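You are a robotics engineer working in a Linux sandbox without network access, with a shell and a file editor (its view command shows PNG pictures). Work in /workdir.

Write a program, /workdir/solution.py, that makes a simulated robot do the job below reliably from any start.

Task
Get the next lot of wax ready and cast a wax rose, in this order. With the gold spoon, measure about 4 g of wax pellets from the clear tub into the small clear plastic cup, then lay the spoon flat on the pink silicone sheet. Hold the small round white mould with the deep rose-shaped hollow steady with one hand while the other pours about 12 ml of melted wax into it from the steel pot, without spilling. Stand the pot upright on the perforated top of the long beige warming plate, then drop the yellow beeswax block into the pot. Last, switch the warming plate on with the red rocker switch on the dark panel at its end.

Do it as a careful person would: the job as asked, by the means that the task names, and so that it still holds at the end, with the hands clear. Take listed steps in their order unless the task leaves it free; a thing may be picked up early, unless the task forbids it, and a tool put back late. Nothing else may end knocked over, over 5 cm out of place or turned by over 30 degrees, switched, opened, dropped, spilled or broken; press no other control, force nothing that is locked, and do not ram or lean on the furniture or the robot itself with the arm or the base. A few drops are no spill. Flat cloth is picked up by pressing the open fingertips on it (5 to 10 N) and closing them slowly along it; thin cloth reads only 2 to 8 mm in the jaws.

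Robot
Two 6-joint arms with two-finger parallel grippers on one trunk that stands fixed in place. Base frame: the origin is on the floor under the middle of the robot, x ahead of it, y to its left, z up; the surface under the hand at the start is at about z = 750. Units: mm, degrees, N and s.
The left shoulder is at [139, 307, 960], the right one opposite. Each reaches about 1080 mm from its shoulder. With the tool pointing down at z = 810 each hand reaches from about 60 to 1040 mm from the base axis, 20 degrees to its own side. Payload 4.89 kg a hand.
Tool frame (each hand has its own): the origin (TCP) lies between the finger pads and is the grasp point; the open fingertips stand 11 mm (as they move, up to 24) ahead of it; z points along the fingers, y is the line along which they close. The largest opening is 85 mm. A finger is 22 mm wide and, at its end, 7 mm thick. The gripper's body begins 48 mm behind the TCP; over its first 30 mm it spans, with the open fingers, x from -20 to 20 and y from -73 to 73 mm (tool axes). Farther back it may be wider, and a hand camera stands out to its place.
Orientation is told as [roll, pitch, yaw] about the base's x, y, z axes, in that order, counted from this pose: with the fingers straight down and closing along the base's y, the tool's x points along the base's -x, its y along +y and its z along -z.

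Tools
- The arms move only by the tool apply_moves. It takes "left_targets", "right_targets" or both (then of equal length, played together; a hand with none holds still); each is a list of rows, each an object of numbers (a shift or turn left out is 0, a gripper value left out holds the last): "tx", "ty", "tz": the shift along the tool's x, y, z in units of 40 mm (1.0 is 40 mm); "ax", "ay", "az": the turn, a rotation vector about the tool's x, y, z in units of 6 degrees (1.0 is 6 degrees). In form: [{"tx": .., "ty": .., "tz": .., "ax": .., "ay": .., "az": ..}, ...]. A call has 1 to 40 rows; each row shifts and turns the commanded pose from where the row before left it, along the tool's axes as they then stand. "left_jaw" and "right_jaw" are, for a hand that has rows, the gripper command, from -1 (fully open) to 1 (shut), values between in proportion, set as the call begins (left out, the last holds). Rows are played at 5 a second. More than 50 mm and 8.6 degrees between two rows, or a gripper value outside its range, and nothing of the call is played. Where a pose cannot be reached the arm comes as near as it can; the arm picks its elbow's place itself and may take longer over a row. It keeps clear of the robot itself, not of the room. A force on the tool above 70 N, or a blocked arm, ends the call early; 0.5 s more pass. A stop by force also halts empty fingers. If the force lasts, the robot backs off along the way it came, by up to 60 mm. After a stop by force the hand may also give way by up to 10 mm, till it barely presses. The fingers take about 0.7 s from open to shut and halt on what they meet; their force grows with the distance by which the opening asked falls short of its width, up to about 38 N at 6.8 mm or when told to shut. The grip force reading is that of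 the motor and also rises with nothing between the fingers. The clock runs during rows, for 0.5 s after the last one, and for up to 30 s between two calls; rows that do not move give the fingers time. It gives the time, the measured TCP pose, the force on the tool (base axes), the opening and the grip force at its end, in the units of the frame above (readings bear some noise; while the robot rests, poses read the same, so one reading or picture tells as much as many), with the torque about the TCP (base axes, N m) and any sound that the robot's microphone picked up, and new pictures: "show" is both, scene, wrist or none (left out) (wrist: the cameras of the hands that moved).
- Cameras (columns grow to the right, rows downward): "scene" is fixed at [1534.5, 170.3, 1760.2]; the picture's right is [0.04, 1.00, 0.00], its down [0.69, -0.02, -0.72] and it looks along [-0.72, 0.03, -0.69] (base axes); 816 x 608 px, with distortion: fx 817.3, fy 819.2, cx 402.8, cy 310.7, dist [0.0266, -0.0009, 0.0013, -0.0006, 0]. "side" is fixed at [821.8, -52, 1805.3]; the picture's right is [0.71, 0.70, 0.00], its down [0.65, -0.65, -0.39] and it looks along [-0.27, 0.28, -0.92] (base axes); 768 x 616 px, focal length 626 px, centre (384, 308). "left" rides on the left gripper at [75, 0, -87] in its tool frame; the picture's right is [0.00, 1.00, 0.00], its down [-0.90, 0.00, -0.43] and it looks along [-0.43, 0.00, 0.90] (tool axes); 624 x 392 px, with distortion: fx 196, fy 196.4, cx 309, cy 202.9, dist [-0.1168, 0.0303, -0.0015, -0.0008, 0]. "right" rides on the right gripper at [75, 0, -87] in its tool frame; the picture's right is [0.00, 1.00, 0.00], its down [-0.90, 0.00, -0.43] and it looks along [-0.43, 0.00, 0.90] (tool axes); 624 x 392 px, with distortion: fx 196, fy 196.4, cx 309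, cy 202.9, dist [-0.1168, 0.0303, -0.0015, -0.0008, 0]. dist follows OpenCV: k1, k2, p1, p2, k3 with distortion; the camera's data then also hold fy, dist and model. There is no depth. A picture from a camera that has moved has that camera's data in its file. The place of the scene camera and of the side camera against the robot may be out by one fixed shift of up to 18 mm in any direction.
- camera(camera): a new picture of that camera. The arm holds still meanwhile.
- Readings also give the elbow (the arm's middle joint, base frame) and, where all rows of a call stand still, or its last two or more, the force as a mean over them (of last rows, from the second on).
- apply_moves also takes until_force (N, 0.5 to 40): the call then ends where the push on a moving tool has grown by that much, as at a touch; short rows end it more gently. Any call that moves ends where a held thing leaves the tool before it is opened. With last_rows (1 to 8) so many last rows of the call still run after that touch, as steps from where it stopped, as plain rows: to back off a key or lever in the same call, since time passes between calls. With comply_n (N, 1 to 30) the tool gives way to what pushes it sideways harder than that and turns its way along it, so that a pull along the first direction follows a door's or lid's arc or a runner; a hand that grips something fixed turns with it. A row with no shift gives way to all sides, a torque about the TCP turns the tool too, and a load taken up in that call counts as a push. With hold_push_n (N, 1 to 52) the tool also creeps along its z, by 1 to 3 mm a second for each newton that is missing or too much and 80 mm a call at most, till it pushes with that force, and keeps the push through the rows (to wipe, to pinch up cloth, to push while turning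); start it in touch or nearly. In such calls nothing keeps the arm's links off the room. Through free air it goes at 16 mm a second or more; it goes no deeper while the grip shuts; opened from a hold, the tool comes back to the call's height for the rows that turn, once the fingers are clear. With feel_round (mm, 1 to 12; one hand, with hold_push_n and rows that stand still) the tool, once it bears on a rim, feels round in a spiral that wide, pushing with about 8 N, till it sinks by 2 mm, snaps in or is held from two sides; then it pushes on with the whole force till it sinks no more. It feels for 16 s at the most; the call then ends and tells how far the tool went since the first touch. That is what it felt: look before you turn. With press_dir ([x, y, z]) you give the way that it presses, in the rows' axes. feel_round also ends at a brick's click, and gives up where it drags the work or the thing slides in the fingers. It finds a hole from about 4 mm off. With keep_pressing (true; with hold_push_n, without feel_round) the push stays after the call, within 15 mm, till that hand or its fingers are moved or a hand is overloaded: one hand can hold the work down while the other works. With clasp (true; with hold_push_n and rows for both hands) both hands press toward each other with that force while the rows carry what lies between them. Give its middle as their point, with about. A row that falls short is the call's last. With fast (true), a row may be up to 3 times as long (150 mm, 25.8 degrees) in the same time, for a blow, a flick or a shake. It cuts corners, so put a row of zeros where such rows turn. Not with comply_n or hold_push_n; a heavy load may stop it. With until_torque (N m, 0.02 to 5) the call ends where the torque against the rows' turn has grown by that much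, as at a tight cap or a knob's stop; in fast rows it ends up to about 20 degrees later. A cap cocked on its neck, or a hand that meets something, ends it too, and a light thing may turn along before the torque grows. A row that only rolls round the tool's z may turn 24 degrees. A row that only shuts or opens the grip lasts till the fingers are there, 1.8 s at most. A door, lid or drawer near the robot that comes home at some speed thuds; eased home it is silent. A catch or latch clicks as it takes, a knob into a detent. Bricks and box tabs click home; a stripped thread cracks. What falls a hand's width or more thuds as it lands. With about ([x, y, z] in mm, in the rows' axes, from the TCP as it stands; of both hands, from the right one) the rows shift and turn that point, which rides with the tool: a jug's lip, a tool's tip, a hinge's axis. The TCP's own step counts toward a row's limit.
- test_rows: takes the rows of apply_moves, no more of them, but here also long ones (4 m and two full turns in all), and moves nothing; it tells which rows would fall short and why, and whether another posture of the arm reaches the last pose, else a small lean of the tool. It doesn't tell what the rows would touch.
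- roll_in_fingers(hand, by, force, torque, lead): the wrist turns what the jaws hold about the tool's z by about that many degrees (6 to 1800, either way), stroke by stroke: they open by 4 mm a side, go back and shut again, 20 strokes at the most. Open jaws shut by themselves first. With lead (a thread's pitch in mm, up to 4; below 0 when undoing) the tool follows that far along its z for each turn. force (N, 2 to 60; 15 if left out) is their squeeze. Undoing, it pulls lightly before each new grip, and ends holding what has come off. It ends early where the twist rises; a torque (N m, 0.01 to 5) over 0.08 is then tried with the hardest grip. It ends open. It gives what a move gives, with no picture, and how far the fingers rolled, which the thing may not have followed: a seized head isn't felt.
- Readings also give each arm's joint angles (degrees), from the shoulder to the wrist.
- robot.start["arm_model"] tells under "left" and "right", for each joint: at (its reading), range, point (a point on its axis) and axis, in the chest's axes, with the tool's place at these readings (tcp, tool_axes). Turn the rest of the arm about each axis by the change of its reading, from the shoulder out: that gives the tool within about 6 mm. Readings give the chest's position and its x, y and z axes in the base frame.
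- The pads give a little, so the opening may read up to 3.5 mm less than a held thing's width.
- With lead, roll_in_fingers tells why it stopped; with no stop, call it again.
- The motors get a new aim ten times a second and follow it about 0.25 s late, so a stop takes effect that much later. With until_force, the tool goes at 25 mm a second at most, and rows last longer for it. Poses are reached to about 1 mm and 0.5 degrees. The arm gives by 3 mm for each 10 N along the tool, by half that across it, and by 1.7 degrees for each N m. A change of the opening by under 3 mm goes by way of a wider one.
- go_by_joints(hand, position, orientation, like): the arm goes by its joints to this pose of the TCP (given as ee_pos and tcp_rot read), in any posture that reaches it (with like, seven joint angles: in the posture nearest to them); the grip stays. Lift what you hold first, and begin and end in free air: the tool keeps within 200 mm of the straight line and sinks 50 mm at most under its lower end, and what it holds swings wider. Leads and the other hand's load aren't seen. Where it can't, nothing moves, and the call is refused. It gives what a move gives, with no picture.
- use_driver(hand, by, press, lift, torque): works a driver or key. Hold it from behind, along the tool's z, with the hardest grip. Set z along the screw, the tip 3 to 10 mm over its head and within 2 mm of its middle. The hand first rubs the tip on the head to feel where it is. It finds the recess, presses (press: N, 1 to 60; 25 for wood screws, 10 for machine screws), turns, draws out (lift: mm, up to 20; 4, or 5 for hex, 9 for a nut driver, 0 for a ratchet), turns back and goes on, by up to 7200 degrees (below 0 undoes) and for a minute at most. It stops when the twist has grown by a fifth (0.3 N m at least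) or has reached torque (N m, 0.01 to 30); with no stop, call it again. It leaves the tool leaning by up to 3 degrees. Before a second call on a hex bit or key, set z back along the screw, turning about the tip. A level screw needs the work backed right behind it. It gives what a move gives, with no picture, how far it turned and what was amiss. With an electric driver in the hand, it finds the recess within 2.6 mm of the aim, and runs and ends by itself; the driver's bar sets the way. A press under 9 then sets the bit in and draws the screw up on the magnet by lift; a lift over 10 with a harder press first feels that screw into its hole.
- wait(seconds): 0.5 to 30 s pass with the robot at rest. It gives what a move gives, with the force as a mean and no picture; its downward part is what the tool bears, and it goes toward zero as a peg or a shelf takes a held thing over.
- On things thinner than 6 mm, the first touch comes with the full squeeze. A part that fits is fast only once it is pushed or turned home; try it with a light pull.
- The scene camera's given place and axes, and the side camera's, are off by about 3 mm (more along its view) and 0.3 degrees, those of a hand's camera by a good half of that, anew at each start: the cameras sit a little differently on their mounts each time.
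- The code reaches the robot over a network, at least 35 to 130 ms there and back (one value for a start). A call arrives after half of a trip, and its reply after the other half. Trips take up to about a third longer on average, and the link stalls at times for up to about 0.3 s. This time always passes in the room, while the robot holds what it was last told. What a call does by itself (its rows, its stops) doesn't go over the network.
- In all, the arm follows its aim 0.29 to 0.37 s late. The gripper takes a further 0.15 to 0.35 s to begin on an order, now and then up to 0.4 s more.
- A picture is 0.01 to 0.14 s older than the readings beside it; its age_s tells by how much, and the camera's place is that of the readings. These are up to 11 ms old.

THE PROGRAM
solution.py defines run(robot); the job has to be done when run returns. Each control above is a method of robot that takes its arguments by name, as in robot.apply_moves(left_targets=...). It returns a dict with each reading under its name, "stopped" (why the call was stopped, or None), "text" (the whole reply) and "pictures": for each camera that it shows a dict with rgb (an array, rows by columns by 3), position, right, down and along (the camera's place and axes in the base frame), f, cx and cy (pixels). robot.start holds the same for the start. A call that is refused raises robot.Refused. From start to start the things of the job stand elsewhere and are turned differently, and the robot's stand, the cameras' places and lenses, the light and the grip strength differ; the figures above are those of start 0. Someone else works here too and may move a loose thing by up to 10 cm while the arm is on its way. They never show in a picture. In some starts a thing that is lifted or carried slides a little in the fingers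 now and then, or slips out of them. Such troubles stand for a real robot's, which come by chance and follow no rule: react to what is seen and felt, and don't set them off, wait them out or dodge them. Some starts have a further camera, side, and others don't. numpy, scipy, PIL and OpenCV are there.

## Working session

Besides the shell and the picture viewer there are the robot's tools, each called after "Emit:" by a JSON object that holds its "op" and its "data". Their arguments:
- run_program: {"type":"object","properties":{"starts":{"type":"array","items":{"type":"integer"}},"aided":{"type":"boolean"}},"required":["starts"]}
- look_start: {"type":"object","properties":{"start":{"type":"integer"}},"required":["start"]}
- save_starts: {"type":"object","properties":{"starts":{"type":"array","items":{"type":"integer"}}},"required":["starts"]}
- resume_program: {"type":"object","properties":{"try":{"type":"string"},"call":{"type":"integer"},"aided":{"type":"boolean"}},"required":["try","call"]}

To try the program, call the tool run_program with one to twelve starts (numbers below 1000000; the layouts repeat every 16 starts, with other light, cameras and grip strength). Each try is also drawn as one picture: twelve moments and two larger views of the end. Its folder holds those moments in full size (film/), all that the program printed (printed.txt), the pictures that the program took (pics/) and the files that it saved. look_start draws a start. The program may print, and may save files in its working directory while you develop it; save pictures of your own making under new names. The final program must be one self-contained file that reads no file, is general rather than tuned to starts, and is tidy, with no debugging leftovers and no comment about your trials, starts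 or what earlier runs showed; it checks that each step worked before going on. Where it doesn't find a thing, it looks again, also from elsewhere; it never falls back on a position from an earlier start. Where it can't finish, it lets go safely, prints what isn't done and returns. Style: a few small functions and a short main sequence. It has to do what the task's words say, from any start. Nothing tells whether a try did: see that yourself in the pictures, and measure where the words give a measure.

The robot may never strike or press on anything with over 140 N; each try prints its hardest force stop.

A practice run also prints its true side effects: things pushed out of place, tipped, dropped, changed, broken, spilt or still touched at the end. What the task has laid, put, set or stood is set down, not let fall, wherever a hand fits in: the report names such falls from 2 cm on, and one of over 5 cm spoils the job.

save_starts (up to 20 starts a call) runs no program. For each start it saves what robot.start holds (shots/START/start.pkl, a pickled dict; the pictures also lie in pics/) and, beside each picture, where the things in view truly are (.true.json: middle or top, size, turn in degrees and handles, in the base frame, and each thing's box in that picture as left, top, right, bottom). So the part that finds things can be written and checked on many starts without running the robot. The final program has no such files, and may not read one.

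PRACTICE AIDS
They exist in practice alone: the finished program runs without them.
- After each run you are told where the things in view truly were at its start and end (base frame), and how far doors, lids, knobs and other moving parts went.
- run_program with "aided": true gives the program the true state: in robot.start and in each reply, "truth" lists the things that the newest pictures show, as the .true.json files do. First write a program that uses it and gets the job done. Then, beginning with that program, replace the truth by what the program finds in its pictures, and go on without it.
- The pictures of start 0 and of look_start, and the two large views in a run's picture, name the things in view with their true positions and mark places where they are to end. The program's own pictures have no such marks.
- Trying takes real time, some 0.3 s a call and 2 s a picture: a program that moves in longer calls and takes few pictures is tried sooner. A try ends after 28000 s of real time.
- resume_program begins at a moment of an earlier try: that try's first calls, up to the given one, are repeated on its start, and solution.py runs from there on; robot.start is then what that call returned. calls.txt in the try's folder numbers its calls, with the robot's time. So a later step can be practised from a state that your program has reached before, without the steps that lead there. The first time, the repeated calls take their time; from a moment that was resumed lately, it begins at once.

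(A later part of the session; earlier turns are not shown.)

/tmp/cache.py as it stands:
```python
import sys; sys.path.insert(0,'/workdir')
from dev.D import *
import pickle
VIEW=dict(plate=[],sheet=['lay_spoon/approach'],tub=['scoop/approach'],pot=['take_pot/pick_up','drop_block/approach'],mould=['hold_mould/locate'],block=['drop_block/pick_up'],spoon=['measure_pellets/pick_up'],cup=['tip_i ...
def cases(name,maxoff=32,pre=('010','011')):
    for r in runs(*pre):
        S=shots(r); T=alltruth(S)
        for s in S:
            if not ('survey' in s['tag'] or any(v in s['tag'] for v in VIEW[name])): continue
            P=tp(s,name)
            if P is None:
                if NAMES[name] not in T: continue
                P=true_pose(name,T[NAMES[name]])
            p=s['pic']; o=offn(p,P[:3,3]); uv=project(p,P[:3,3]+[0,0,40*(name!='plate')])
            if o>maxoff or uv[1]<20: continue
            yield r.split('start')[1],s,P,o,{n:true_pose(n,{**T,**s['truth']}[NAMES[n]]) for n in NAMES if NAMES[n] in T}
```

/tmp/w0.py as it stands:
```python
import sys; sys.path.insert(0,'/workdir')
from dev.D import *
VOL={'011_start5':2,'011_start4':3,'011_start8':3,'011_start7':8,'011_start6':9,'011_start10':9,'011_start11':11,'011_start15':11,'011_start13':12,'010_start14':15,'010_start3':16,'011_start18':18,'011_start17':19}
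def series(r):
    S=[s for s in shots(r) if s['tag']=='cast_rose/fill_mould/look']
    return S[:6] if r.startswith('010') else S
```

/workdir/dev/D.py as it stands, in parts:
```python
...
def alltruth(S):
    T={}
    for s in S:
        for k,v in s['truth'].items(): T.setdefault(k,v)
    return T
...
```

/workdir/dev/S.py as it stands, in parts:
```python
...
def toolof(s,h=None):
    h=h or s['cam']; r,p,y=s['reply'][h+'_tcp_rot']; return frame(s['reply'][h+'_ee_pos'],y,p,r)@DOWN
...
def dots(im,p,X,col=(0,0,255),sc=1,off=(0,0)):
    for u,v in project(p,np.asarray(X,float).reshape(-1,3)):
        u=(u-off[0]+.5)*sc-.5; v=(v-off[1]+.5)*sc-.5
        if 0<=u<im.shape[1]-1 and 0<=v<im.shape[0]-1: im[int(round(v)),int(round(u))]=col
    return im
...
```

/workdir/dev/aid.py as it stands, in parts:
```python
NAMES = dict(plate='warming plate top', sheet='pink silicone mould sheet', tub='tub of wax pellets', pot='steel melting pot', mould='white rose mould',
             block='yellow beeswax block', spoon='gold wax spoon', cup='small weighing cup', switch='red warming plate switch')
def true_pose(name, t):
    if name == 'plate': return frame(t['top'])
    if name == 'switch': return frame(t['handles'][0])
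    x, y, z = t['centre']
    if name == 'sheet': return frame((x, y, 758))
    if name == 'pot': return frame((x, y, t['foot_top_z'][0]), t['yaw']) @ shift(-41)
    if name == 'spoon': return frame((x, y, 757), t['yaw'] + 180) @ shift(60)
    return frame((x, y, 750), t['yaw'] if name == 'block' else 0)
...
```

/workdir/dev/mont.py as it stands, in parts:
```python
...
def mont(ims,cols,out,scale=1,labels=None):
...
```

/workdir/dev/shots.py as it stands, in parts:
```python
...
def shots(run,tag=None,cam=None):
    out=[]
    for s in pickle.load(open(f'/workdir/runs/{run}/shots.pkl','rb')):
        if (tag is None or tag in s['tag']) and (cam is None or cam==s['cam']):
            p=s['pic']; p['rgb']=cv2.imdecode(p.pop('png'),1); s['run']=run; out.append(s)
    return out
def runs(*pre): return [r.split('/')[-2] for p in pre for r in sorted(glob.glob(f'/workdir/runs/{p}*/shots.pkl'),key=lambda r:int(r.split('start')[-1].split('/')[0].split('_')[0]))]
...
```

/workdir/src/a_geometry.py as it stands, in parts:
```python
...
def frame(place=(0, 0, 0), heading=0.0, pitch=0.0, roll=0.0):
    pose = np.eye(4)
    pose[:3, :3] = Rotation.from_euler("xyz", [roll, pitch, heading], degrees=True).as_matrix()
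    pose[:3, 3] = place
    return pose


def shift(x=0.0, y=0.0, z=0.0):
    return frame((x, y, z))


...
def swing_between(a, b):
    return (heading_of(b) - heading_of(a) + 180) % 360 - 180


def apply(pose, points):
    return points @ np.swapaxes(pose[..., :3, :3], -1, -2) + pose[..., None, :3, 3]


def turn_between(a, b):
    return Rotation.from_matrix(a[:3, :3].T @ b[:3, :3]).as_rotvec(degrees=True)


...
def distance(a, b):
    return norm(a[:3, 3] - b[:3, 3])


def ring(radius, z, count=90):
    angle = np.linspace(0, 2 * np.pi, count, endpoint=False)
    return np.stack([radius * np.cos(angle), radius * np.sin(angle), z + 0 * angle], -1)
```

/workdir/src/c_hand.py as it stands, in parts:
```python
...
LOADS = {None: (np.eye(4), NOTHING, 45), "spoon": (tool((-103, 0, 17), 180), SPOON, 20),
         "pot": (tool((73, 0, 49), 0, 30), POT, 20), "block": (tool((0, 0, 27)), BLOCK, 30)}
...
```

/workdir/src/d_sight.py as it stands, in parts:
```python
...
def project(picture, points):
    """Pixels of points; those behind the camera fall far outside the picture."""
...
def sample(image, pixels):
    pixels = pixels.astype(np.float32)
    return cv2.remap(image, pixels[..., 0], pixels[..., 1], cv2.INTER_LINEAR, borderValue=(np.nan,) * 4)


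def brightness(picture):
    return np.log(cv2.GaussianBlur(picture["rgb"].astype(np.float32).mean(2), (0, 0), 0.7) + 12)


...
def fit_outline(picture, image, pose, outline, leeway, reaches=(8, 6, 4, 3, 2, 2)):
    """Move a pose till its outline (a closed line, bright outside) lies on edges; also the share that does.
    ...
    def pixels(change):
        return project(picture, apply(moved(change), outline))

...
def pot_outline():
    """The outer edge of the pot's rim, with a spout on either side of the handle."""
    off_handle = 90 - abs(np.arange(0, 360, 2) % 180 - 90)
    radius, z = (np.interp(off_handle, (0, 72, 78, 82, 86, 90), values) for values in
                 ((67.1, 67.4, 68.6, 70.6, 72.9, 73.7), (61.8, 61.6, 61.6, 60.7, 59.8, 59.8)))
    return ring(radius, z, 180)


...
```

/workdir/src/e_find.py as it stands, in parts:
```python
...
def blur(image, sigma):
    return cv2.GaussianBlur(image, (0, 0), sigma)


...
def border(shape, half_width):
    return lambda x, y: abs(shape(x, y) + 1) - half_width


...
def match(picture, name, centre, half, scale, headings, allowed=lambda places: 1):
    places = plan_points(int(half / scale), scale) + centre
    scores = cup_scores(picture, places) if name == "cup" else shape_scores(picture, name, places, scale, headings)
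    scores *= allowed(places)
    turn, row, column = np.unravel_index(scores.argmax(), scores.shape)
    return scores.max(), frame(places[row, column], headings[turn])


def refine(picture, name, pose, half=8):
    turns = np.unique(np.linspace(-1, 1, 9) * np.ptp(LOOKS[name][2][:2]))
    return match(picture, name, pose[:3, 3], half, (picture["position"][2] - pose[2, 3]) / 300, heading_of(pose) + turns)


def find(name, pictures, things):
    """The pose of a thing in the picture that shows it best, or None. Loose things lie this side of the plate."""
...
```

View /tmp/a.png

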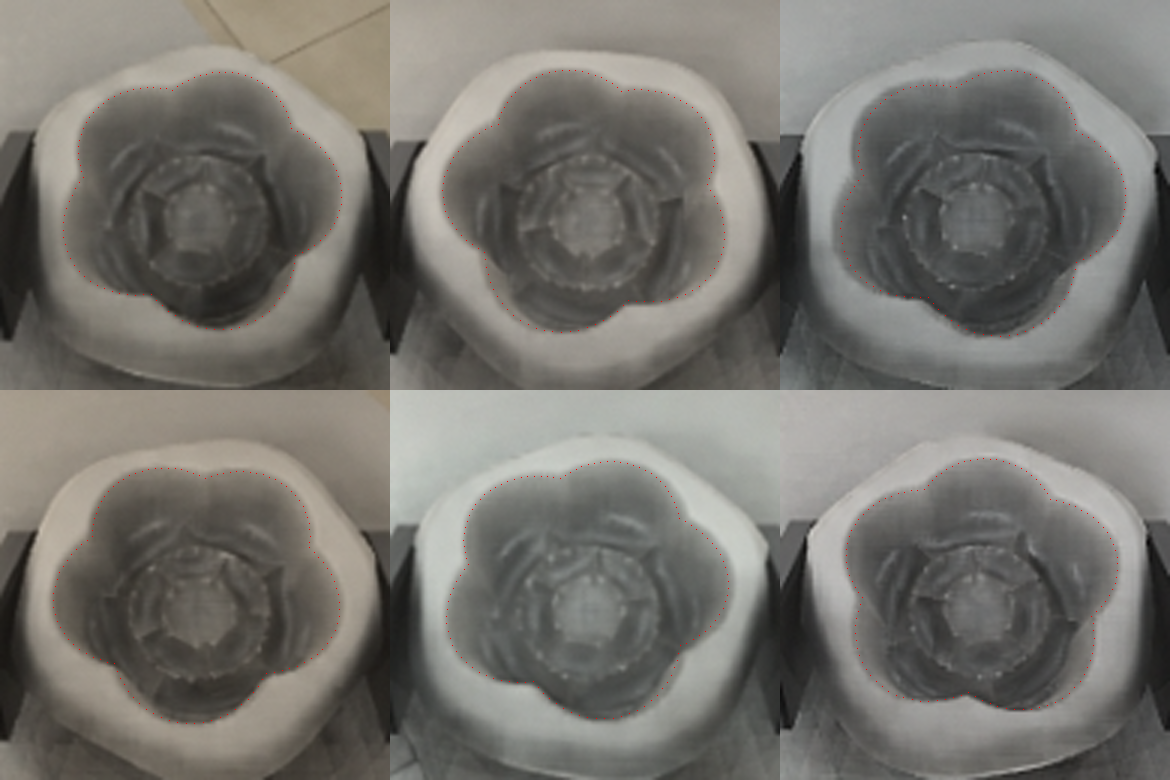

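```bash
cd /workdir; cat > /tmp/w3.py <<'E'
exec(open('/tmp/w0.py').read())
def hollow(): return ring(22.1+4.3*abs(np.cos(np.radians(7.5*np.arange(120)))),36,120)
def tint(p):
    l=np.log(blur(p['rgb'].astype(np.float32),.8)+12); return l@np.float32([-.7,1,-.3])
def mouth(p,M):
    sc,M=match(p,'mould',M[:3,3],6,.5,range(0,72,4))
    return fit_outline(p,brightness(p),M,hollow(),[3,3,4,.01,.01,5],(5,4,3,2,2))
for r,v in VOL.items():
    S=series(r); a=S[0]; F0,sh=mouth(a['pic'],tp(a,'mould')); out=''
    for b in S[1:]:
        p=b['pic']; F,sh=fit_outline(p,brightness(p),F0,hollow(),[1,1,1,.01,.01,1],(3,2,2)); 
        def prof(L,R):
            X=np.array([[ring(R+d,l,60) for l in L] for d in(-1.8,-.9,.9,1.8)]).reshape(-1,60,3)
            D=sample(tint(p),project(p,apply(F,X)))-sample(tint(a['pic']),project(a['pic'],apply(F0,X))); D=D.reshape(4,len(L),60)
            c=(inv(F)@[*p['position'],1])[:2]; far=ring(1,0,60)[:,:2]@c/norm(c)<.3
            return (D[:2]-D[2:]).mean(0)[:,far].mean(1)
        L=np.arange(4,30,.25); Rs=np.arange(18,24,.25); Z=np.array([prof(L,R) for R in Rs]); i,j=np.unravel_index(Z.argmax(),Z.shape); z=prof(L,21.)
        out+=' | %s: %.0f'%(b['extra'].get('tilt'),z.max()*1000)+(' L%.1f'%L[z.argmax()] if z.max()>.005 else '')
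    print(r[4:],v,'%.2f dz %.1f'%(sh,F[2,3]-750),'R %.2f L %.1f'%(Rs[i],L[j]),out)
E
python3 /tmp/w3.py
```

```text
start5 2 0.90 dz -1.4 R 19.25 L 19.0  | 47: 3 | 51.5: 12 L15.0
start4 3 0.97 dz 0.1 R 20.75 L 16.2  | 47: 1 | 51.5: 16 L15.8
start8 3 0.88 dz 1.6 R 19.25 L 19.5  | 47: 2 | 51: 17 L15.0 | 52: 16 L15.0 | 53: 16 L15.2
start7 8 0.90 dz 0.3 R 21.00 L 21.5  | 47: 1 | 51: 11 L13.2 | 52.5: 30 L21.5
start6 9 0.94 dz 0.6 R 21.00 L 22.2  | 47: 1 | 51: 11 L13.8 | 52.5: 32 L22.2
start10 9 0.93 dz 0.1 R 21.25 L 21.5  | 47: 0 | 51: 20 L17.0 | 52: 29 L21.2 | 53: 34 L22.0
start11 11 0.89 dz 2.0 R 20.00 L 25.2  | 47: 2 | 52: 22 L19.5 | 53.5: 29 L23.2
start15 11 0.94 dz 0.4 R 20.75 L 24.2  | 47: 2 | 50: 3 | 51: 19 L16.8 | 52: 29 L19.8 | 53: 35 L22.8 | 54: 34 L23.8
start13 12 0.90 dz 1.8 R 20.75 L 24.8  | 47: 3 | 50: 2 | 51: 4 | 52: 28 L20.0 | 53: 31 L23.8 | 54: 33 L24.2
start14 15 0.93 dz -5.2 R 21.00 L 27.0  | 46: 3 | 48: 2 | 50: 3 | 52: 21 L16.8 | 54.5: 32 L27.0
start3 16 0.88 dz 0.4 R 20.75 L 27.8  | 46: 2 | 48: 3 | 50: 2 | 52: 32 L22.2 | 54.0: 38 L27.2
start18 18 0.84 dz 1.1 R 21.25 L 29.0  | 47: 2 | 52: 1 | 55: 38 L29.8
start17 19 0.97 dz -0.2 R 21.50 L 29.5  | 47: 2 | 52: 23 L17.0 | 55: 39 L29.8
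```

```bash
cd /workdir; for r in 010_start3 010_start14 010_start9 011_start8 011_start18; do echo $r; grep -h POTGRIP runs/$r/log.txt | cut -c8-; done; python3 - <<'E'
import sys; sys.path.insert(0,'/workdir')
from dev.D import *
ims=[];L=[]
for r in runs('010','011'):
    S=shots(r,'check_pot_grip'); out=''
    for s in S:
        t=s['truth'].get(NAMES['pot']); c=(inv(toolof(s)@inv(LOADS['pot'][0]))@[*t['centre'],1])[:3]-[41,0,38]
        out+=' %s'%np.round(c).astype(int)
    print(r[4:],s['reply']['right_grip_force'],[s['reply']['right_gripper_width'] for s in (S[0],S[-1])],out)
    if r in('010_start3','011_start8','011_start12','010_start14'):
        for s in(S[0],S[1],S[-1]): ims.append(dots(bgr(s,(112,0,512,300)).copy(),s['pic'],apply(toolof(s)@inv(s['grip']),pot_outline()),off=(112,0))); L.append(r)
mont(ims,3,'/tmp/a.png',1,L)
E
```

```text
010_start3
 0.87 [-2.68, -1.19, 51.88] [-0.34, -7.03, -0.2]
 0.53 [-2.68, -1.19, 51.88] [-0.34, -7.03, -0.2]
 0.53 [-2.68, -1.19, 51.88] [-0.34, -7.03, -0.2]
 0.54 [-2.68, -1.19, 51.88] [-0.34, -7.03, -0.2]
 0.54 [-2.68, -1.19, 51.88] [-0.34, -7.03, -0.2]
 0.34 [-2.68, -1.19, 51.88] [-0.34, -7.03, -0.2]
 0.34 [-2.68, -1.19, 51.88] [-0.34, -7.03, -0.2]
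010_start14
 0.69 [-3.14, 0.36, 45.97] [-0.28, -9.0, 0.38]
 0.81 [-3.56, 0.33, 45.48] [0.2, -7.96, 0.31]
 0.87 [-3.52, 0.45, 45.58] [0.21, -7.95, 0.12]
 0.88 [-3.71, 0.27, 45.93] [0.18, -7.61, 0.09]
 0.86 [-3.81, 0.41, 46.16] [0.13, -7.7, 0.16]
 0.86 [-4.27, 0.39, 46.31] [0.16, -7.48, 0.03]
 0.78 [-4.26, 0.57, 46.61] [-0.1, -7.11, 0.16]
010_start9
 0.84 [-3.86, 0.11, 43.94] [0.43, -9.19, 0.28]
 0.42 [-3.86, 0.11, 43.94] [0.43, -9.19, 0.28]
 0.44 [-3.86, 0.11, 43.94] [0.43, -9.19, 0.28]
 0.49 [-3.86, 0.11, 43.94] [0.43, -9.19, 0.28]
 0.51 [-3.86, 0.11, 43.94] [0.43, -9.19, 0.28]
 0.51 [-3.86, 0.11, 43.94] [0.43, -9.19, 0.28]
 0.16 [-3.86, 0.11, 43.94] [0.43, -9.19, 0.28]
011_start8
 0.93 [-0.99, 1.04, 61.68] [-0.17, 0.0, 0.3]
 0.76 [-1.18, 1.18, 61.63] [-0.39, -0.02, 0.41]
 0.74 [-4.13, 1.5, 54.34] [0.39, -7.61, 0.4]
 0.74 [-4.09, 1.36, 54.17] [0.49, -7.58, 0.25]
 0.74 [-4.53, 1.29, 54.33] [0.42, -7.45, 0.26]
011_start18
 0.91 [0.2, 1.58, 57.17] [-0.02, -3.09, -0.05]
 0.88 [-0.8, 2.39, 56.98] [-0.19, -3.06, 0.19]
 0.89 [-0.89, 2.67, 56.36] [-0.15, -3.43, 0.15]
 0.88 [-0.91, 2.13, 55.73] [-0.13, -3.86, 0.23]
start0 38.2 [36.1, 36.1]  [ 0  0 -2] [ 0  0 -2] [ 1  0 -1] [ 0  0 -2] [ 0  0 -2] [ 0  0 -2] [ 0  0 -2]
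start1 22.9 [35.7, 35.7]  [ 0  0 -2] [-1  0 -2] [-1  0 -2] [ 0  0 -3] [ 0  0 -2] [ 0  0 -2] [ 0  0 -3]
start2 22.0 [35.9, 35.9]  [ 0  0 -4] [ 0 -1 -4] [ 0  0 -4] [-1  0 -4] [ 0  0 -4] [-1  0 -4] [ 0  0 -4]
start3 27.6 [36.1, 36.3]  [ 0  0 -2] [ 0  0 -2] [ 0  0 -2] [ 0  0 -2] [-1  0 -1] [-7  0 13] [-8  2 12]
start9 16.1 [35.8, 24.9]  [ 0  0 -4] [ 0  0 -4] [ 0  0 -4] [ 0  0 -5] [ 0  0 -4] [ 0  0 -5] [-5 21 -3]
start14 29.8 [37.0, 36.0]  [ 0  0 -3] [-1  0 -3] [ 0  0 -3] [ 0  0 -3] [-1  0 -3] [-1  0 -3] [-1  0 -2]
start4 35.5 [36.3, 36.3]  [ 0  0 -1] [ 0  0 -1] [ 0  0 -1]
start5 38.7 [36.5, 36.0]  [ 0  0 -1] [ 1  0 -1] [ 0  0 -1]
start6 36.5 [36.6, 36.0]  [ 0  0 -1] [ 1  0 -1] [ 0  0 -1] [ 0  0 -1]
start7 30.9 [36.1, 36.1]  [1 0 0] [ 0  1 -1] [ 0  0 -1] [0 0 0]
start8 26.3 [36.9, 35.5]  [ 1  0 -1] [ 0  0 -1] [ 0  0 -3] [ 0  0 -3] [-1  0 -3]
start10 35.8 [36.7, 36.1]  [1 0 0] [ 0  0 -1] [1 0 0] [ 0  0 -1] [ 0  0 -1]
start11 39.7 [35.6, 35.6]  [ 0  0 -3] [ 0  0 -3] [ 0  0 -3] [ 0  0 -3]
start12 22.6 [36.6, 35.3]  [ 0 -1 -2] [ -9   0 -35]
start13 18.2 [35.6, 35.6]  [ 0  0 -3] [ 0  0 -3] [ 0  0 -4] [ 0  0 -3] [ 0  1 -3] [ 0  0 -3] [-1  0 -3]
start15 21.7 [35.6, 35.6]  [ 0  0 -3] [ 0  0 -4] [ 0  1 -4] [ 0  0 -4] [ 0  0 -3] [ 0  0 -3] [-1  0 -3]
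start17 20.0 [35.7, 35.7]  [ 0  0 -2] [ 0  1 -2] [-1  0 -2] [ 0  0 -2]
start18 26.5 [36.5, 36.5]  [ 0  0 -2] [ 0  0 -2] [ 0  0 -1] [ 0  0 -2]
```

View /tmp/a.png

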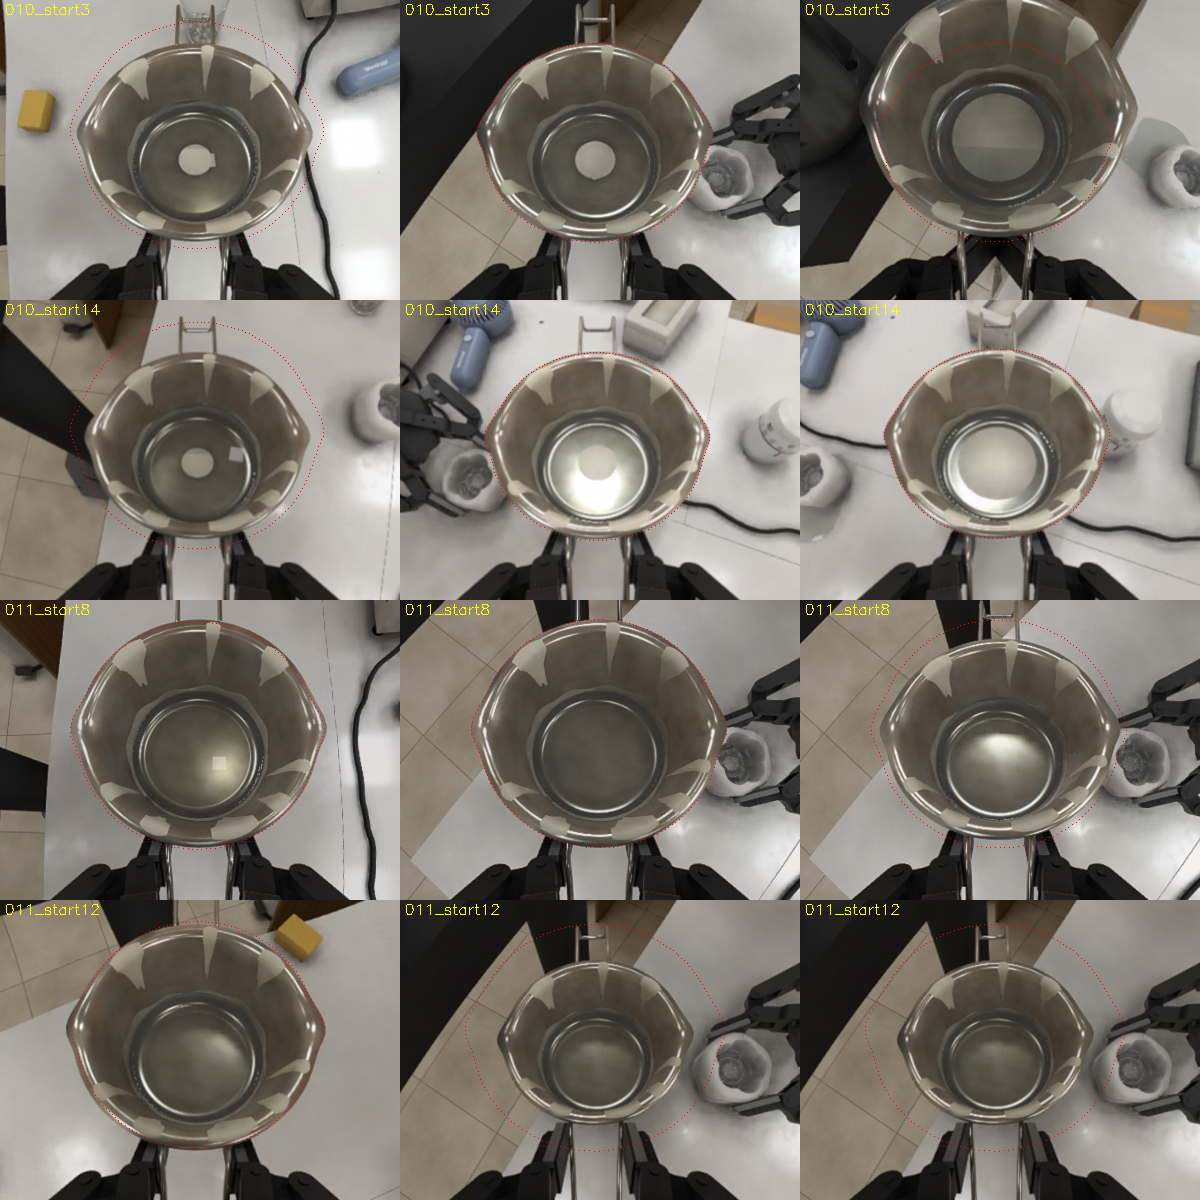

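```bash
cd /workdir; for r in 4 5 6 7 10 11 13 15 17 18; do echo -n "$r: "; grep -h ^TILT runs/011_start$r/log.txt | cut -c5- | tr '\n' '|'; echo; done; cat > /tmp/p1.py <<'E'
exec(open('/tmp/cache.py').read()); import time
for r in runs('010','011'):
    S=shots(r,'check_pot_grip'); out=''
    for s in (S[0],S[1],S[-1]):
        t=s['truth'].get(NAMES['pot']); p=s['pic']; N=toolof(s)@inv(LOADS['pot'][0]); t0=time.time(); im=brightness(p)
        fits=[fit_outline(p,im,N@shift(68,0,60-sink)@frame(pitch=-d)@shift(-68,0,-60),pot_outline(),[3,2,3,1,3,1]) for d in(-8,-2,4,10,16) for sink in(-8,0,10,20,30)]
        e=[norm((P@[41,0,38,1])[:3]-t['centre']) for P,_ in fits]; k=int(np.argmax([f[1] for f in fits])); P=fits[k][0]
        bad=max([f[1] for f in fits if distance(f[0]@shift(z=61),P@shift(z=61))>5]+[0])
        out+=' | %.2f (%.2f) e%.0f sink %.0f dr %.0f'%(fits[k][1],bad,e[k],60-(inv(N)@P@[68,0,60,1])[2],-turn_between(N,P)[1])
    print(r[4:],out,'%.1fs'%(time.time()-t0))
E
python3 /tmp/p1.py > /tmp/o1 & cat > /tmp/p2.py <<'E'
exec(open('/tmp/cache.py').read())
E=[]
for r,s,P,o,T in cases('pot'):
    if 'pick_up' in s['tag']:
        p=s['pic']; Q=find('pot',[p],{'plate':T['plate']}); F,sh=fit_outline(p,brightness(p),Q,pot_outline(),[4,4,2,.01,.01,2]); E.append([*(inv(P)@Q)[:2,3],*(inv(P)@F)[:3,3],swing_between(P,F),sh*10])
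print(np.array(E).std(0),abs(np.array(E)).max(0),np.array(E).mean(0))
LOOKS['rim']=(0.3,90,[0],[(border(rim_shape,2.5),61.5,'edge',5)])
LOOKS['switch']=(0.3,20,[0],[(box(8,6),-5,'red',6)])
for r in runs('010'):
    S=shots(r); T=alltruth(S); g=lambda t:[s for s in S if s['tag'].startswith(t)]
    s=g('lay_spoon/look')[0]; P=tp(s,'spoon')@shift(z=8); sc,Q=refine(s['pic'],'spoon',P@shift(4,3),20); print(r,'spoon %.2f'%sc,(inv(P)@Q)[:2,3],(inv(tp(s,'sheet'))@Q@shift(-60))[:2,3],end=' ')
    if not g('switch_on'): print(); continue
    for s in g('stand_pot/look')[1:]+g('drop_block/approach'):
        P=tp(s,'pot'); sc,Q=refine(s['pic'],'rim',P@shift(4,3),25); print('rim %.2f'%sc,(inv(P)@Q)[:2,3],'(%.2f)'%refine(s['pic'],'rim',P@shift(45,13),25)[0],end=' ')
    for s in g('stand_pot/look')[1:]+g('drop_block/look'):
        sc,Q=match(s['pic'],'block',tp(s,'pot')[:3,3]+[0,0,3],25,1,range(0,180,10)); print('block %.2f'%sc,end=' ')
    print(s['truth'][NAMES['block']]['centre'][2],end=' ')
    s=g('switch_on')[0]; P=tp(s,'switch'); sc,Q=refine(s['pic'],'switch',P@shift(4,3),20); print('switch %.2f'%sc,(Q-P)[:2,3])
    pl=find('plate',[x['pic'] for x in g('survey')],{}); print('   in plate frame',(inv(pl)@P)[:3,3],(inv(pl)@true_pose('plate',T[NAMES['plate']]))[:3,3])
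exec(open('/tmp/w3.py').read().split('for r,v in')[0])
for r,v in VOL.items():
    out=''
    for b in series(r):
        p=b['pic']; F,sh=mouth(p,tp(b,'mould')); L=np.arange(12,34,.25)
        X=np.array([[ring(21+d,l,60) for l in L] for d in(-1.8,-.9,.9,1.8)]).reshape(-1,60,3); D=sample(tint(p),project(p,apply(F,X))).reshape(4,len(L),60)
        c=(inv(F)@[*p['position'],1])[:2]; far=ring(1,0,60)[:,:2]@c/norm(c)<.3; z=(D[:2]-D[2:]).mean(0)[:,far].mean(1)
        out+=' | %.0f L%.1f'%(z.max()*1000,L[z.argmax()])
    print(r[4:],v,'%.2f'%sh,out)
E
python3 /tmp/p2.py; wait; cat /tmp/o1
```

```text
4:  47 47.15| 51.5 51.55|
5:  47 46.74| 51.5 51.28|
6:  47 47.11| 51 50.92| 52.5 52.29|
7:  47 47.02| 51 51.1| 52.5 52.55|
10:  47 47.0| 51 51.02| 52 52.0| 53 52.82|
11:  47 47.0| 52 51.98| 53.5 53.26|
13:  47 46.93| 50 49.99| 51 51.04| 52 52.0| 53 53.1| 54 54.03|
15:  47 46.85| 50 50.1| 51 51.04| 52 51.7| 53 53.19| 54 53.88|
17:  47 47.1| 52 52.04| 55 55.23|
18:  47 46.92| 52 51.75| 55 55.08|
[2.6 1.2 1.1 1.  2.7 0.5 1. ] [8.7 2.1 2.8 2.1 6.1 1.7 9.2] [-1.6 -0.1 -0.6 -0.1 -0.1  0.1  8. ]
010_start0 spoon 0.76 [-0.4  0.5] [ 2.4 -0.5] rim 0.26 [ 0.3 -2.4] (0.09) rim 0.38 [-0.5  0.6] (0.08) block 0.00 block 0.90 871.0 switch 0.68 [ 0.5 -0.5]
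   in plate frame [ 73.1 171.3 -73. ] [6.5 4.8 0. ]
010_start1 spoon 0.69 [-2.2 -0.1] [1.2 0.1] rim 0.30 [-5.1 -2.3] (0.07) rim 0.38 [-0.5 -0. ] (0.10) block 0.00 block 0.90 871.0 switch 0.66 [ 1.  -1.5]
   in plate frame [ 70.8 170.2 -73. ] [4.2 3.7 0. ]
010_start2 spoon 0.73 [-3.4  2.4] [ 4.4 -2.4] rim 0.27 [-3.2 -0.5] (0.07) rim 0.21 [2.5 3.4] (0.06) block 0.00 block 0.88 871.0 switch 0.61 [ 3.5 -1.6]
   in plate frame [ 70.3 169.9 -73. ] [3.7 3.4 0. ]
010_start3 spoon 0.77 [ 2.1 -0.2] [0.9 0.2] 
010_start9 spoon 0.76 [ 0.9 -1.9] [-0.9  2.9] 
010_start14 spoon 0.77 [-4.9  0.6] [-4.6  1.9] rim 0.18 [ 1.2 -1.2] (0.08) rim 0.15 [-3.7 -2.3] (0.07) block 0.00 block 0.87 871.0 switch 0.58 [ 0.5 -0.5]
   in plate frame [ 71.1 169.1 -73. ] [4.5 2.6 0. ]
start5 2 0.92  | 3 L30.0 | 4 L26.2 | 12 L15.0
start4 3 0.95  | 3 L23.8 | 2 L27.0 | 18 L16.0
start8 3 0.88  | 3 L26.5 | 3 L28.8 | 17 L14.8 | 16 L14.8 | 17 L15.2
start7 8 0.93  | 3 L18.2 | 2 L33.8 | 11 L13.8 | 31 L21.5
start6 9 0.94  | 2 L20.2 | 3 L19.0 | 10 L14.2 | 34 L22.2
start10 9 0.93  | 3 L19.8 | 3 L21.2 | 22 L17.0 | 32 L21.0 | 36 L22.0
start11 11 0.91  | 3 L33.5 | 3 L16.8 | 23 L19.2 | 31 L23.5
start15 11 0.94  | 3 L28.5 | 3 L26.2 | 1 L20.0 | 21 L16.8 | 30 L19.8 | 36 L22.8 | 36 L23.8
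start13 12 0.90  | 3 L25.8 | 3 L17.2 | 2 L17.2 | 2 L16.5 | 28 L20.0 | 33 L23.8 | 35 L24.5
start14 15 0.95  | 2 L33.5 | 3 L23.0 | 3 L28.5 | 2 L16.8 | 21 L16.5 | 34 L26.8
start3 16 0.88  | 2 L23.2 | 4 L21.0 | 3 L25.8 | 1 L12.5 | 34 L22.2 | 37 L27.0
start18 18 0.83  | 4 L17.8 | 3 L19.5 | 3 L18.5 | 41 L29.8
start17 19 0.97  | 2 L26.8 | 2 L17.5 | 24 L16.8 | 42 L30.5
start0  | 0.82 (0.61) e3 sink -1 dr 3 | 0.76 (0.54) e2 sink -1 dr 3 | 0.66 (0.55) e2 sink -2 dr 5 0.4s
start1  | 0.92 (0.44) e3 sink 0 dr 7 | 0.81 (0.46) e4 sink 1 dr 7 | 0.81 (0.40) e4 sink 1 dr 7 0.7s
start2  | 0.92 (0.60) e2 sink -1 dr 9 | 0.87 (0.60) e2 sink -0 dr 9 | 0.84 (0.44) e2 sink -0 dr 8 1.0s
start3  | 0.87 (0.54) e3 sink 1 dr 7 | 0.55 (0.48) e1 sink -2 dr 10 | 0.43 (0.37) e17 sink 10 dr -10 0.4s
start9  | 0.84 (0.54) e6 sink 7 dr 9 | 0.44 (0.41) e21 sink 24 dr 4 | 0.17 (0.14) e36 sink 28 dr 7 1.1s
start14  | 0.72 (0.62) e5 sink 5 dr 9 | 0.82 (0.46) e6 sink 6 dr 8 | 0.78 (0.58) e7 sink 6 dr 7 1.1s
start4  | 0.89 (0.59) e2 sink 1 dr 3 | 0.53 (0.51) e1 sink -2 dr 6 | 0.53 (0.51) e1 sink -2 dr 6 1.0s
start5  | 0.93 (0.51) e3 sink -4 dr 3 | 0.48 (0.39) e5 sink -7 dr 8 | 0.51 (0.38) e5 sink -7 dr 8 0.4s
start6  | 0.90 (0.53) e2 sink 2 dr 2 | 0.89 (0.42) e3 sink 2 dr 3 | 0.89 (0.42) e3 sink 2 dr 4 0.7s
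start7  | 0.84 (0.44) e3 sink 1 dr 2 | 0.52 (0.47) e2 sink -3 dr 6 | 0.51 (0.47) e1 sink -3 dr 6 0.5s
start8  | 0.93 (0.37) e3 sink -0 dr -0 | 0.74 (0.54) e2 sink -0 dr -0 | 0.75 (0.46) e2 sink -2 dr 7 0.7s
start10  | 0.89 (0.50) e2 sink 2 dr -0 | 0.52 (0.52) e15 sink 19 dr -5 | 0.57 (0.51) e2 sink 2 dr 3 0.9s
start11  | 0.93 (0.30) e3 sink 3 dr 7 | 0.66 (0.55) e2 sink 2 dr 8 | 0.67 (0.57) e3 sink 1 dr 8 0.6s
start12  | 0.81 (0.57) e6 sink -5 dr 3 | 0.70 (0.43) e5 sink 27 dr 6 | 0.70 (0.43) e5 sink 27 dr 6 0.5s
start13  | 0.79 (0.33) e3 sink 2 dr 8 | 0.77 (0.59) e2 sink 1 dr 8 | 0.77 (0.60) e3 sink 2 dr 8 0.4s
start15  | 0.67 (0.46) e1 sink -1 dr 8 | 0.72 (0.47) e2 sink -2 dr 8 | 0.68 (0.54) e1 sink -1 dr 8 0.4s
start17  | 0.93 (0.48) e2 sink -2 dr 7 | 0.77 (0.57) e3 sink -3 dr 7 | 0.77 (0.53) e3 sink -2 dr 7 0.6s
start18  | 0.92 (0.62) e2 sink 0 dr 3 | 0.88 (0.60) e2 sink 1 dr 3 | 0.89 (0.57) e2 sink 1 dr 4 0.4s
```

```bash
cd /workdir; cat > /tmp/p1.py <<'E'
exec(open('/tmp/cache.py').read()); import time, dev.S as M
mode=sys.argv[1]
def nearest_edges(image, pixels, normals, reach):
    offsets = np.arange(-reach - 1, reach + 1.01, 0.25)
    values = sample(image, pixels[:, None] + offsets[:, None] * normals[:, None])
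    steps, offsets = np.nan_to_num(values[:, 8:] - values[:, :-8]), offsets[4:-4]
    if mode=='abs': steps=abs(steps)
    else:
        far=sample(image,(pixels+(reach+2)*normals)[:,None]); lvl=np.percentile(image[:240],90)
        steps=np.where(far<lvl-float(mode),-steps,steps)
    peaks = (steps >= np.roll(steps, 1, 1)) & (steps >= np.roll(steps, -1, 1))
    best = (peaks * np.minimum(steps, 0.1) * (1 + 0.3 * offsets / reach - 0.2 * (offsets / reach) ** 2)).argmax(1)
    return offsets[best], steps[np.arange(len(best)), best]
M.nearest_edges=nearest_edges
for r in ['010_start0','010_start3','010_start9','010_start14','011_start4','011_start5','011_start7','011_start8','011_start10','011_start11','011_start12','011_start15']:
    S=shots(r,'check_pot_grip'); out=''
    for s in (S[0],S[1],S[-1]):
        t=s['truth'].get(NAMES['pot']); p=s['pic']; N=toolof(s)@inv(LOADS['pot'][0]); t0=time.time(); im=brightness(p)
        fits=[fit_outline(p,im,N@shift(68,0,60-sink)@frame(pitch=-d)@shift(-68,0,-60),pot_outline(),[3,2,3,1,3,1]) for d in(-8,-2,4,10,16) for sink in(-8,0,10,20,30)]
        e=[norm((P@[41,0,38,1])[:3]-t['centre']) for P,_ in fits]; k=int(np.argmax([f[1] for f in fits])); P=fits[k][0]
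        bad=max([f[1] for f in fits if distance(f[0]@shift(z=61),P@shift(z=61))>5]+[0])
        out+=' | %.2f (%.2f) e%.0f sink %.0f dr %.0f'%(fits[k][1],bad,e[k],60-(inv(N)@P@[68,0,60,1])[2],-turn_between(N,P)[1])
    print(r[4:],out)
E
python3 /tmp/p1.py abs > /tmp/o1 & python3 /tmp/p1.py 0.9; wait; echo; cat /tmp/o1; python3 - <<'E'
import sys; sys.path.insert(0,'/workdir')
from dev.D import *
mont([bgr(shots(r,'check_pot_grip')[1],(162,0,462,260)) for r in ('011_start5','011_start10','010_start9')],3,'/tmp/a.png',1.8)
E
```

```text
start0  | 0.87 (0.62) e3 sink -1 dr 3 | 0.86 (0.54) e3 sink -2 dr 4 | 0.89 (0.58) e3 sink -2 dr 5
start3  | 0.92 (0.52) e3 sink 1 dr 7 | 0.79 (0.59) e3 sink 1 dr 7 | 0.74 (0.42) e2 sink -8 dr -3
start9  | 0.90 (0.60) e6 sink 7 dr 9 | 0.66 (0.64) e7 sink 7 dr 9 | 0.13 (0.13) e24 sink -8 dr 5
start14  | 0.87 (0.49) e5 sink 4 dr 9 | 0.85 (0.42) e7 sink 7 dr 8 | 0.82 (0.61) e7 sink 6 dr 7
start4  | 0.94 (0.59) e2 sink 1 dr 3 | 0.77 (0.62) e3 sink 2 dr 2 | 0.78 (0.54) e2 sink 1 dr 3
start5  | 0.98 (0.55) e3 sink -3 dr 2 | 0.84 (0.45) e4 sink -3 dr 3 | 0.83 (0.45) e3 sink -3 dr 3
start7  | 0.88 (0.47) e3 sink 0 dr 2 | 0.76 (0.58) e2 sink 0 dr 2 | 0.74 (0.61) e2 sink 0 dr 3
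start8  | 0.98 (0.53) e3 sink -1 dr -0 | 0.84 (0.56) e2 sink 0 dr -0 | 0.85 (0.50) e2 sink -2 dr 7
start10  | 0.94 (0.53) e2 sink 2 dr -0 | 0.79 (0.54) e2 sink 2 dr -0 | 0.76 (0.58) e2 sink 2 dr 2
start11  | 0.98 (0.47) e3 sink 2 dr 8 | 0.79 (0.61) e3 sink 2 dr 7 | 0.74 (0.60) e3 sink 2 dr 7
start12  | 0.94 (0.41) e6 sink -6 dr 3 | 0.77 (0.38) e5 sink 27 dr 6 | 0.77 (0.38) e5 sink 27 dr 6
start15  | 0.80 (0.46) e1 sink -1 dr 8 | 0.81 (0.48) e2 sink -1 dr 8 | 0.77 (0.48) e1 sink -1 dr 8

start0  | 0.88 (0.49) e3 sink -2 dr 4 | 0.88 (0.52) e3 sink -2 dr 4 | 0.89 (0.57) e3 sink -2 dr 5
start3  | 0.92 (0.57) e3 sink 1 dr 7 | 0.78 (0.60) e3 sink 1 dr 7 | 0.76 (0.47) e2 sink -8 dr -3
start9  | 0.92 (0.62) e6 sink 7 dr 9 | 0.77 (0.53) e6 sink 6 dr 10 | 0.21 (0.21) e26 sink -5 dr 15
start14  | 0.87 (0.53) e5 sink 4 dr 9 | 0.86 (0.43) e7 sink 6 dr 8 | 0.85 (0.43) e7 sink 6 dr 7
start4  | 0.96 (0.52) e2 sink 2 dr 3 | 0.78 (0.43) e2 sink 1 dr 3 | 0.79 (0.47) e2 sink 1 dr 3
start5  | 0.98 (0.42) e3 sink -3 dr 2 | 0.87 (0.56) e4 sink -3 dr 3 | 0.89 (0.51) e3 sink -3 dr 3
start7  | 0.93 (0.54) e3 sink 0 dr 2 | 0.82 (0.58) e2 sink 0 dr 2 | 0.78 (0.48) e1 sink -2 dr 5
start8  | 0.98 (0.58) e3 sink -1 dr -0 | 0.86 (0.42) e2 sink -0 dr -0 | 0.90 (0.51) e2 sink -1 dr 7
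start10  | 0.95 (0.57) e2 sink 2 dr -0 | 0.85 (0.62) e2 sink 2 dr -1 | 0.81 (0.53) e2 sink 1 dr 3
start11  | 0.99 (0.40) e3 sink 2 dr 8 | 0.80 (0.46) e3 sink 3 dr 7 | 0.79 (0.49) e2 sink -0 dr 9
start12  | 0.95 (0.56) e6 sink -5 dr 3 | 0.61 (0.37) e7 sink 27 dr 5 | 0.61 (0.37) e7 sink 27 dr 5
start15  | 0.82 (0.59) e1 sink -1 dr 8 | 0.83 (0.47) e1 sink -0 dr 8 | 0.79 (0.54) e1 sink -1 dr 8
```

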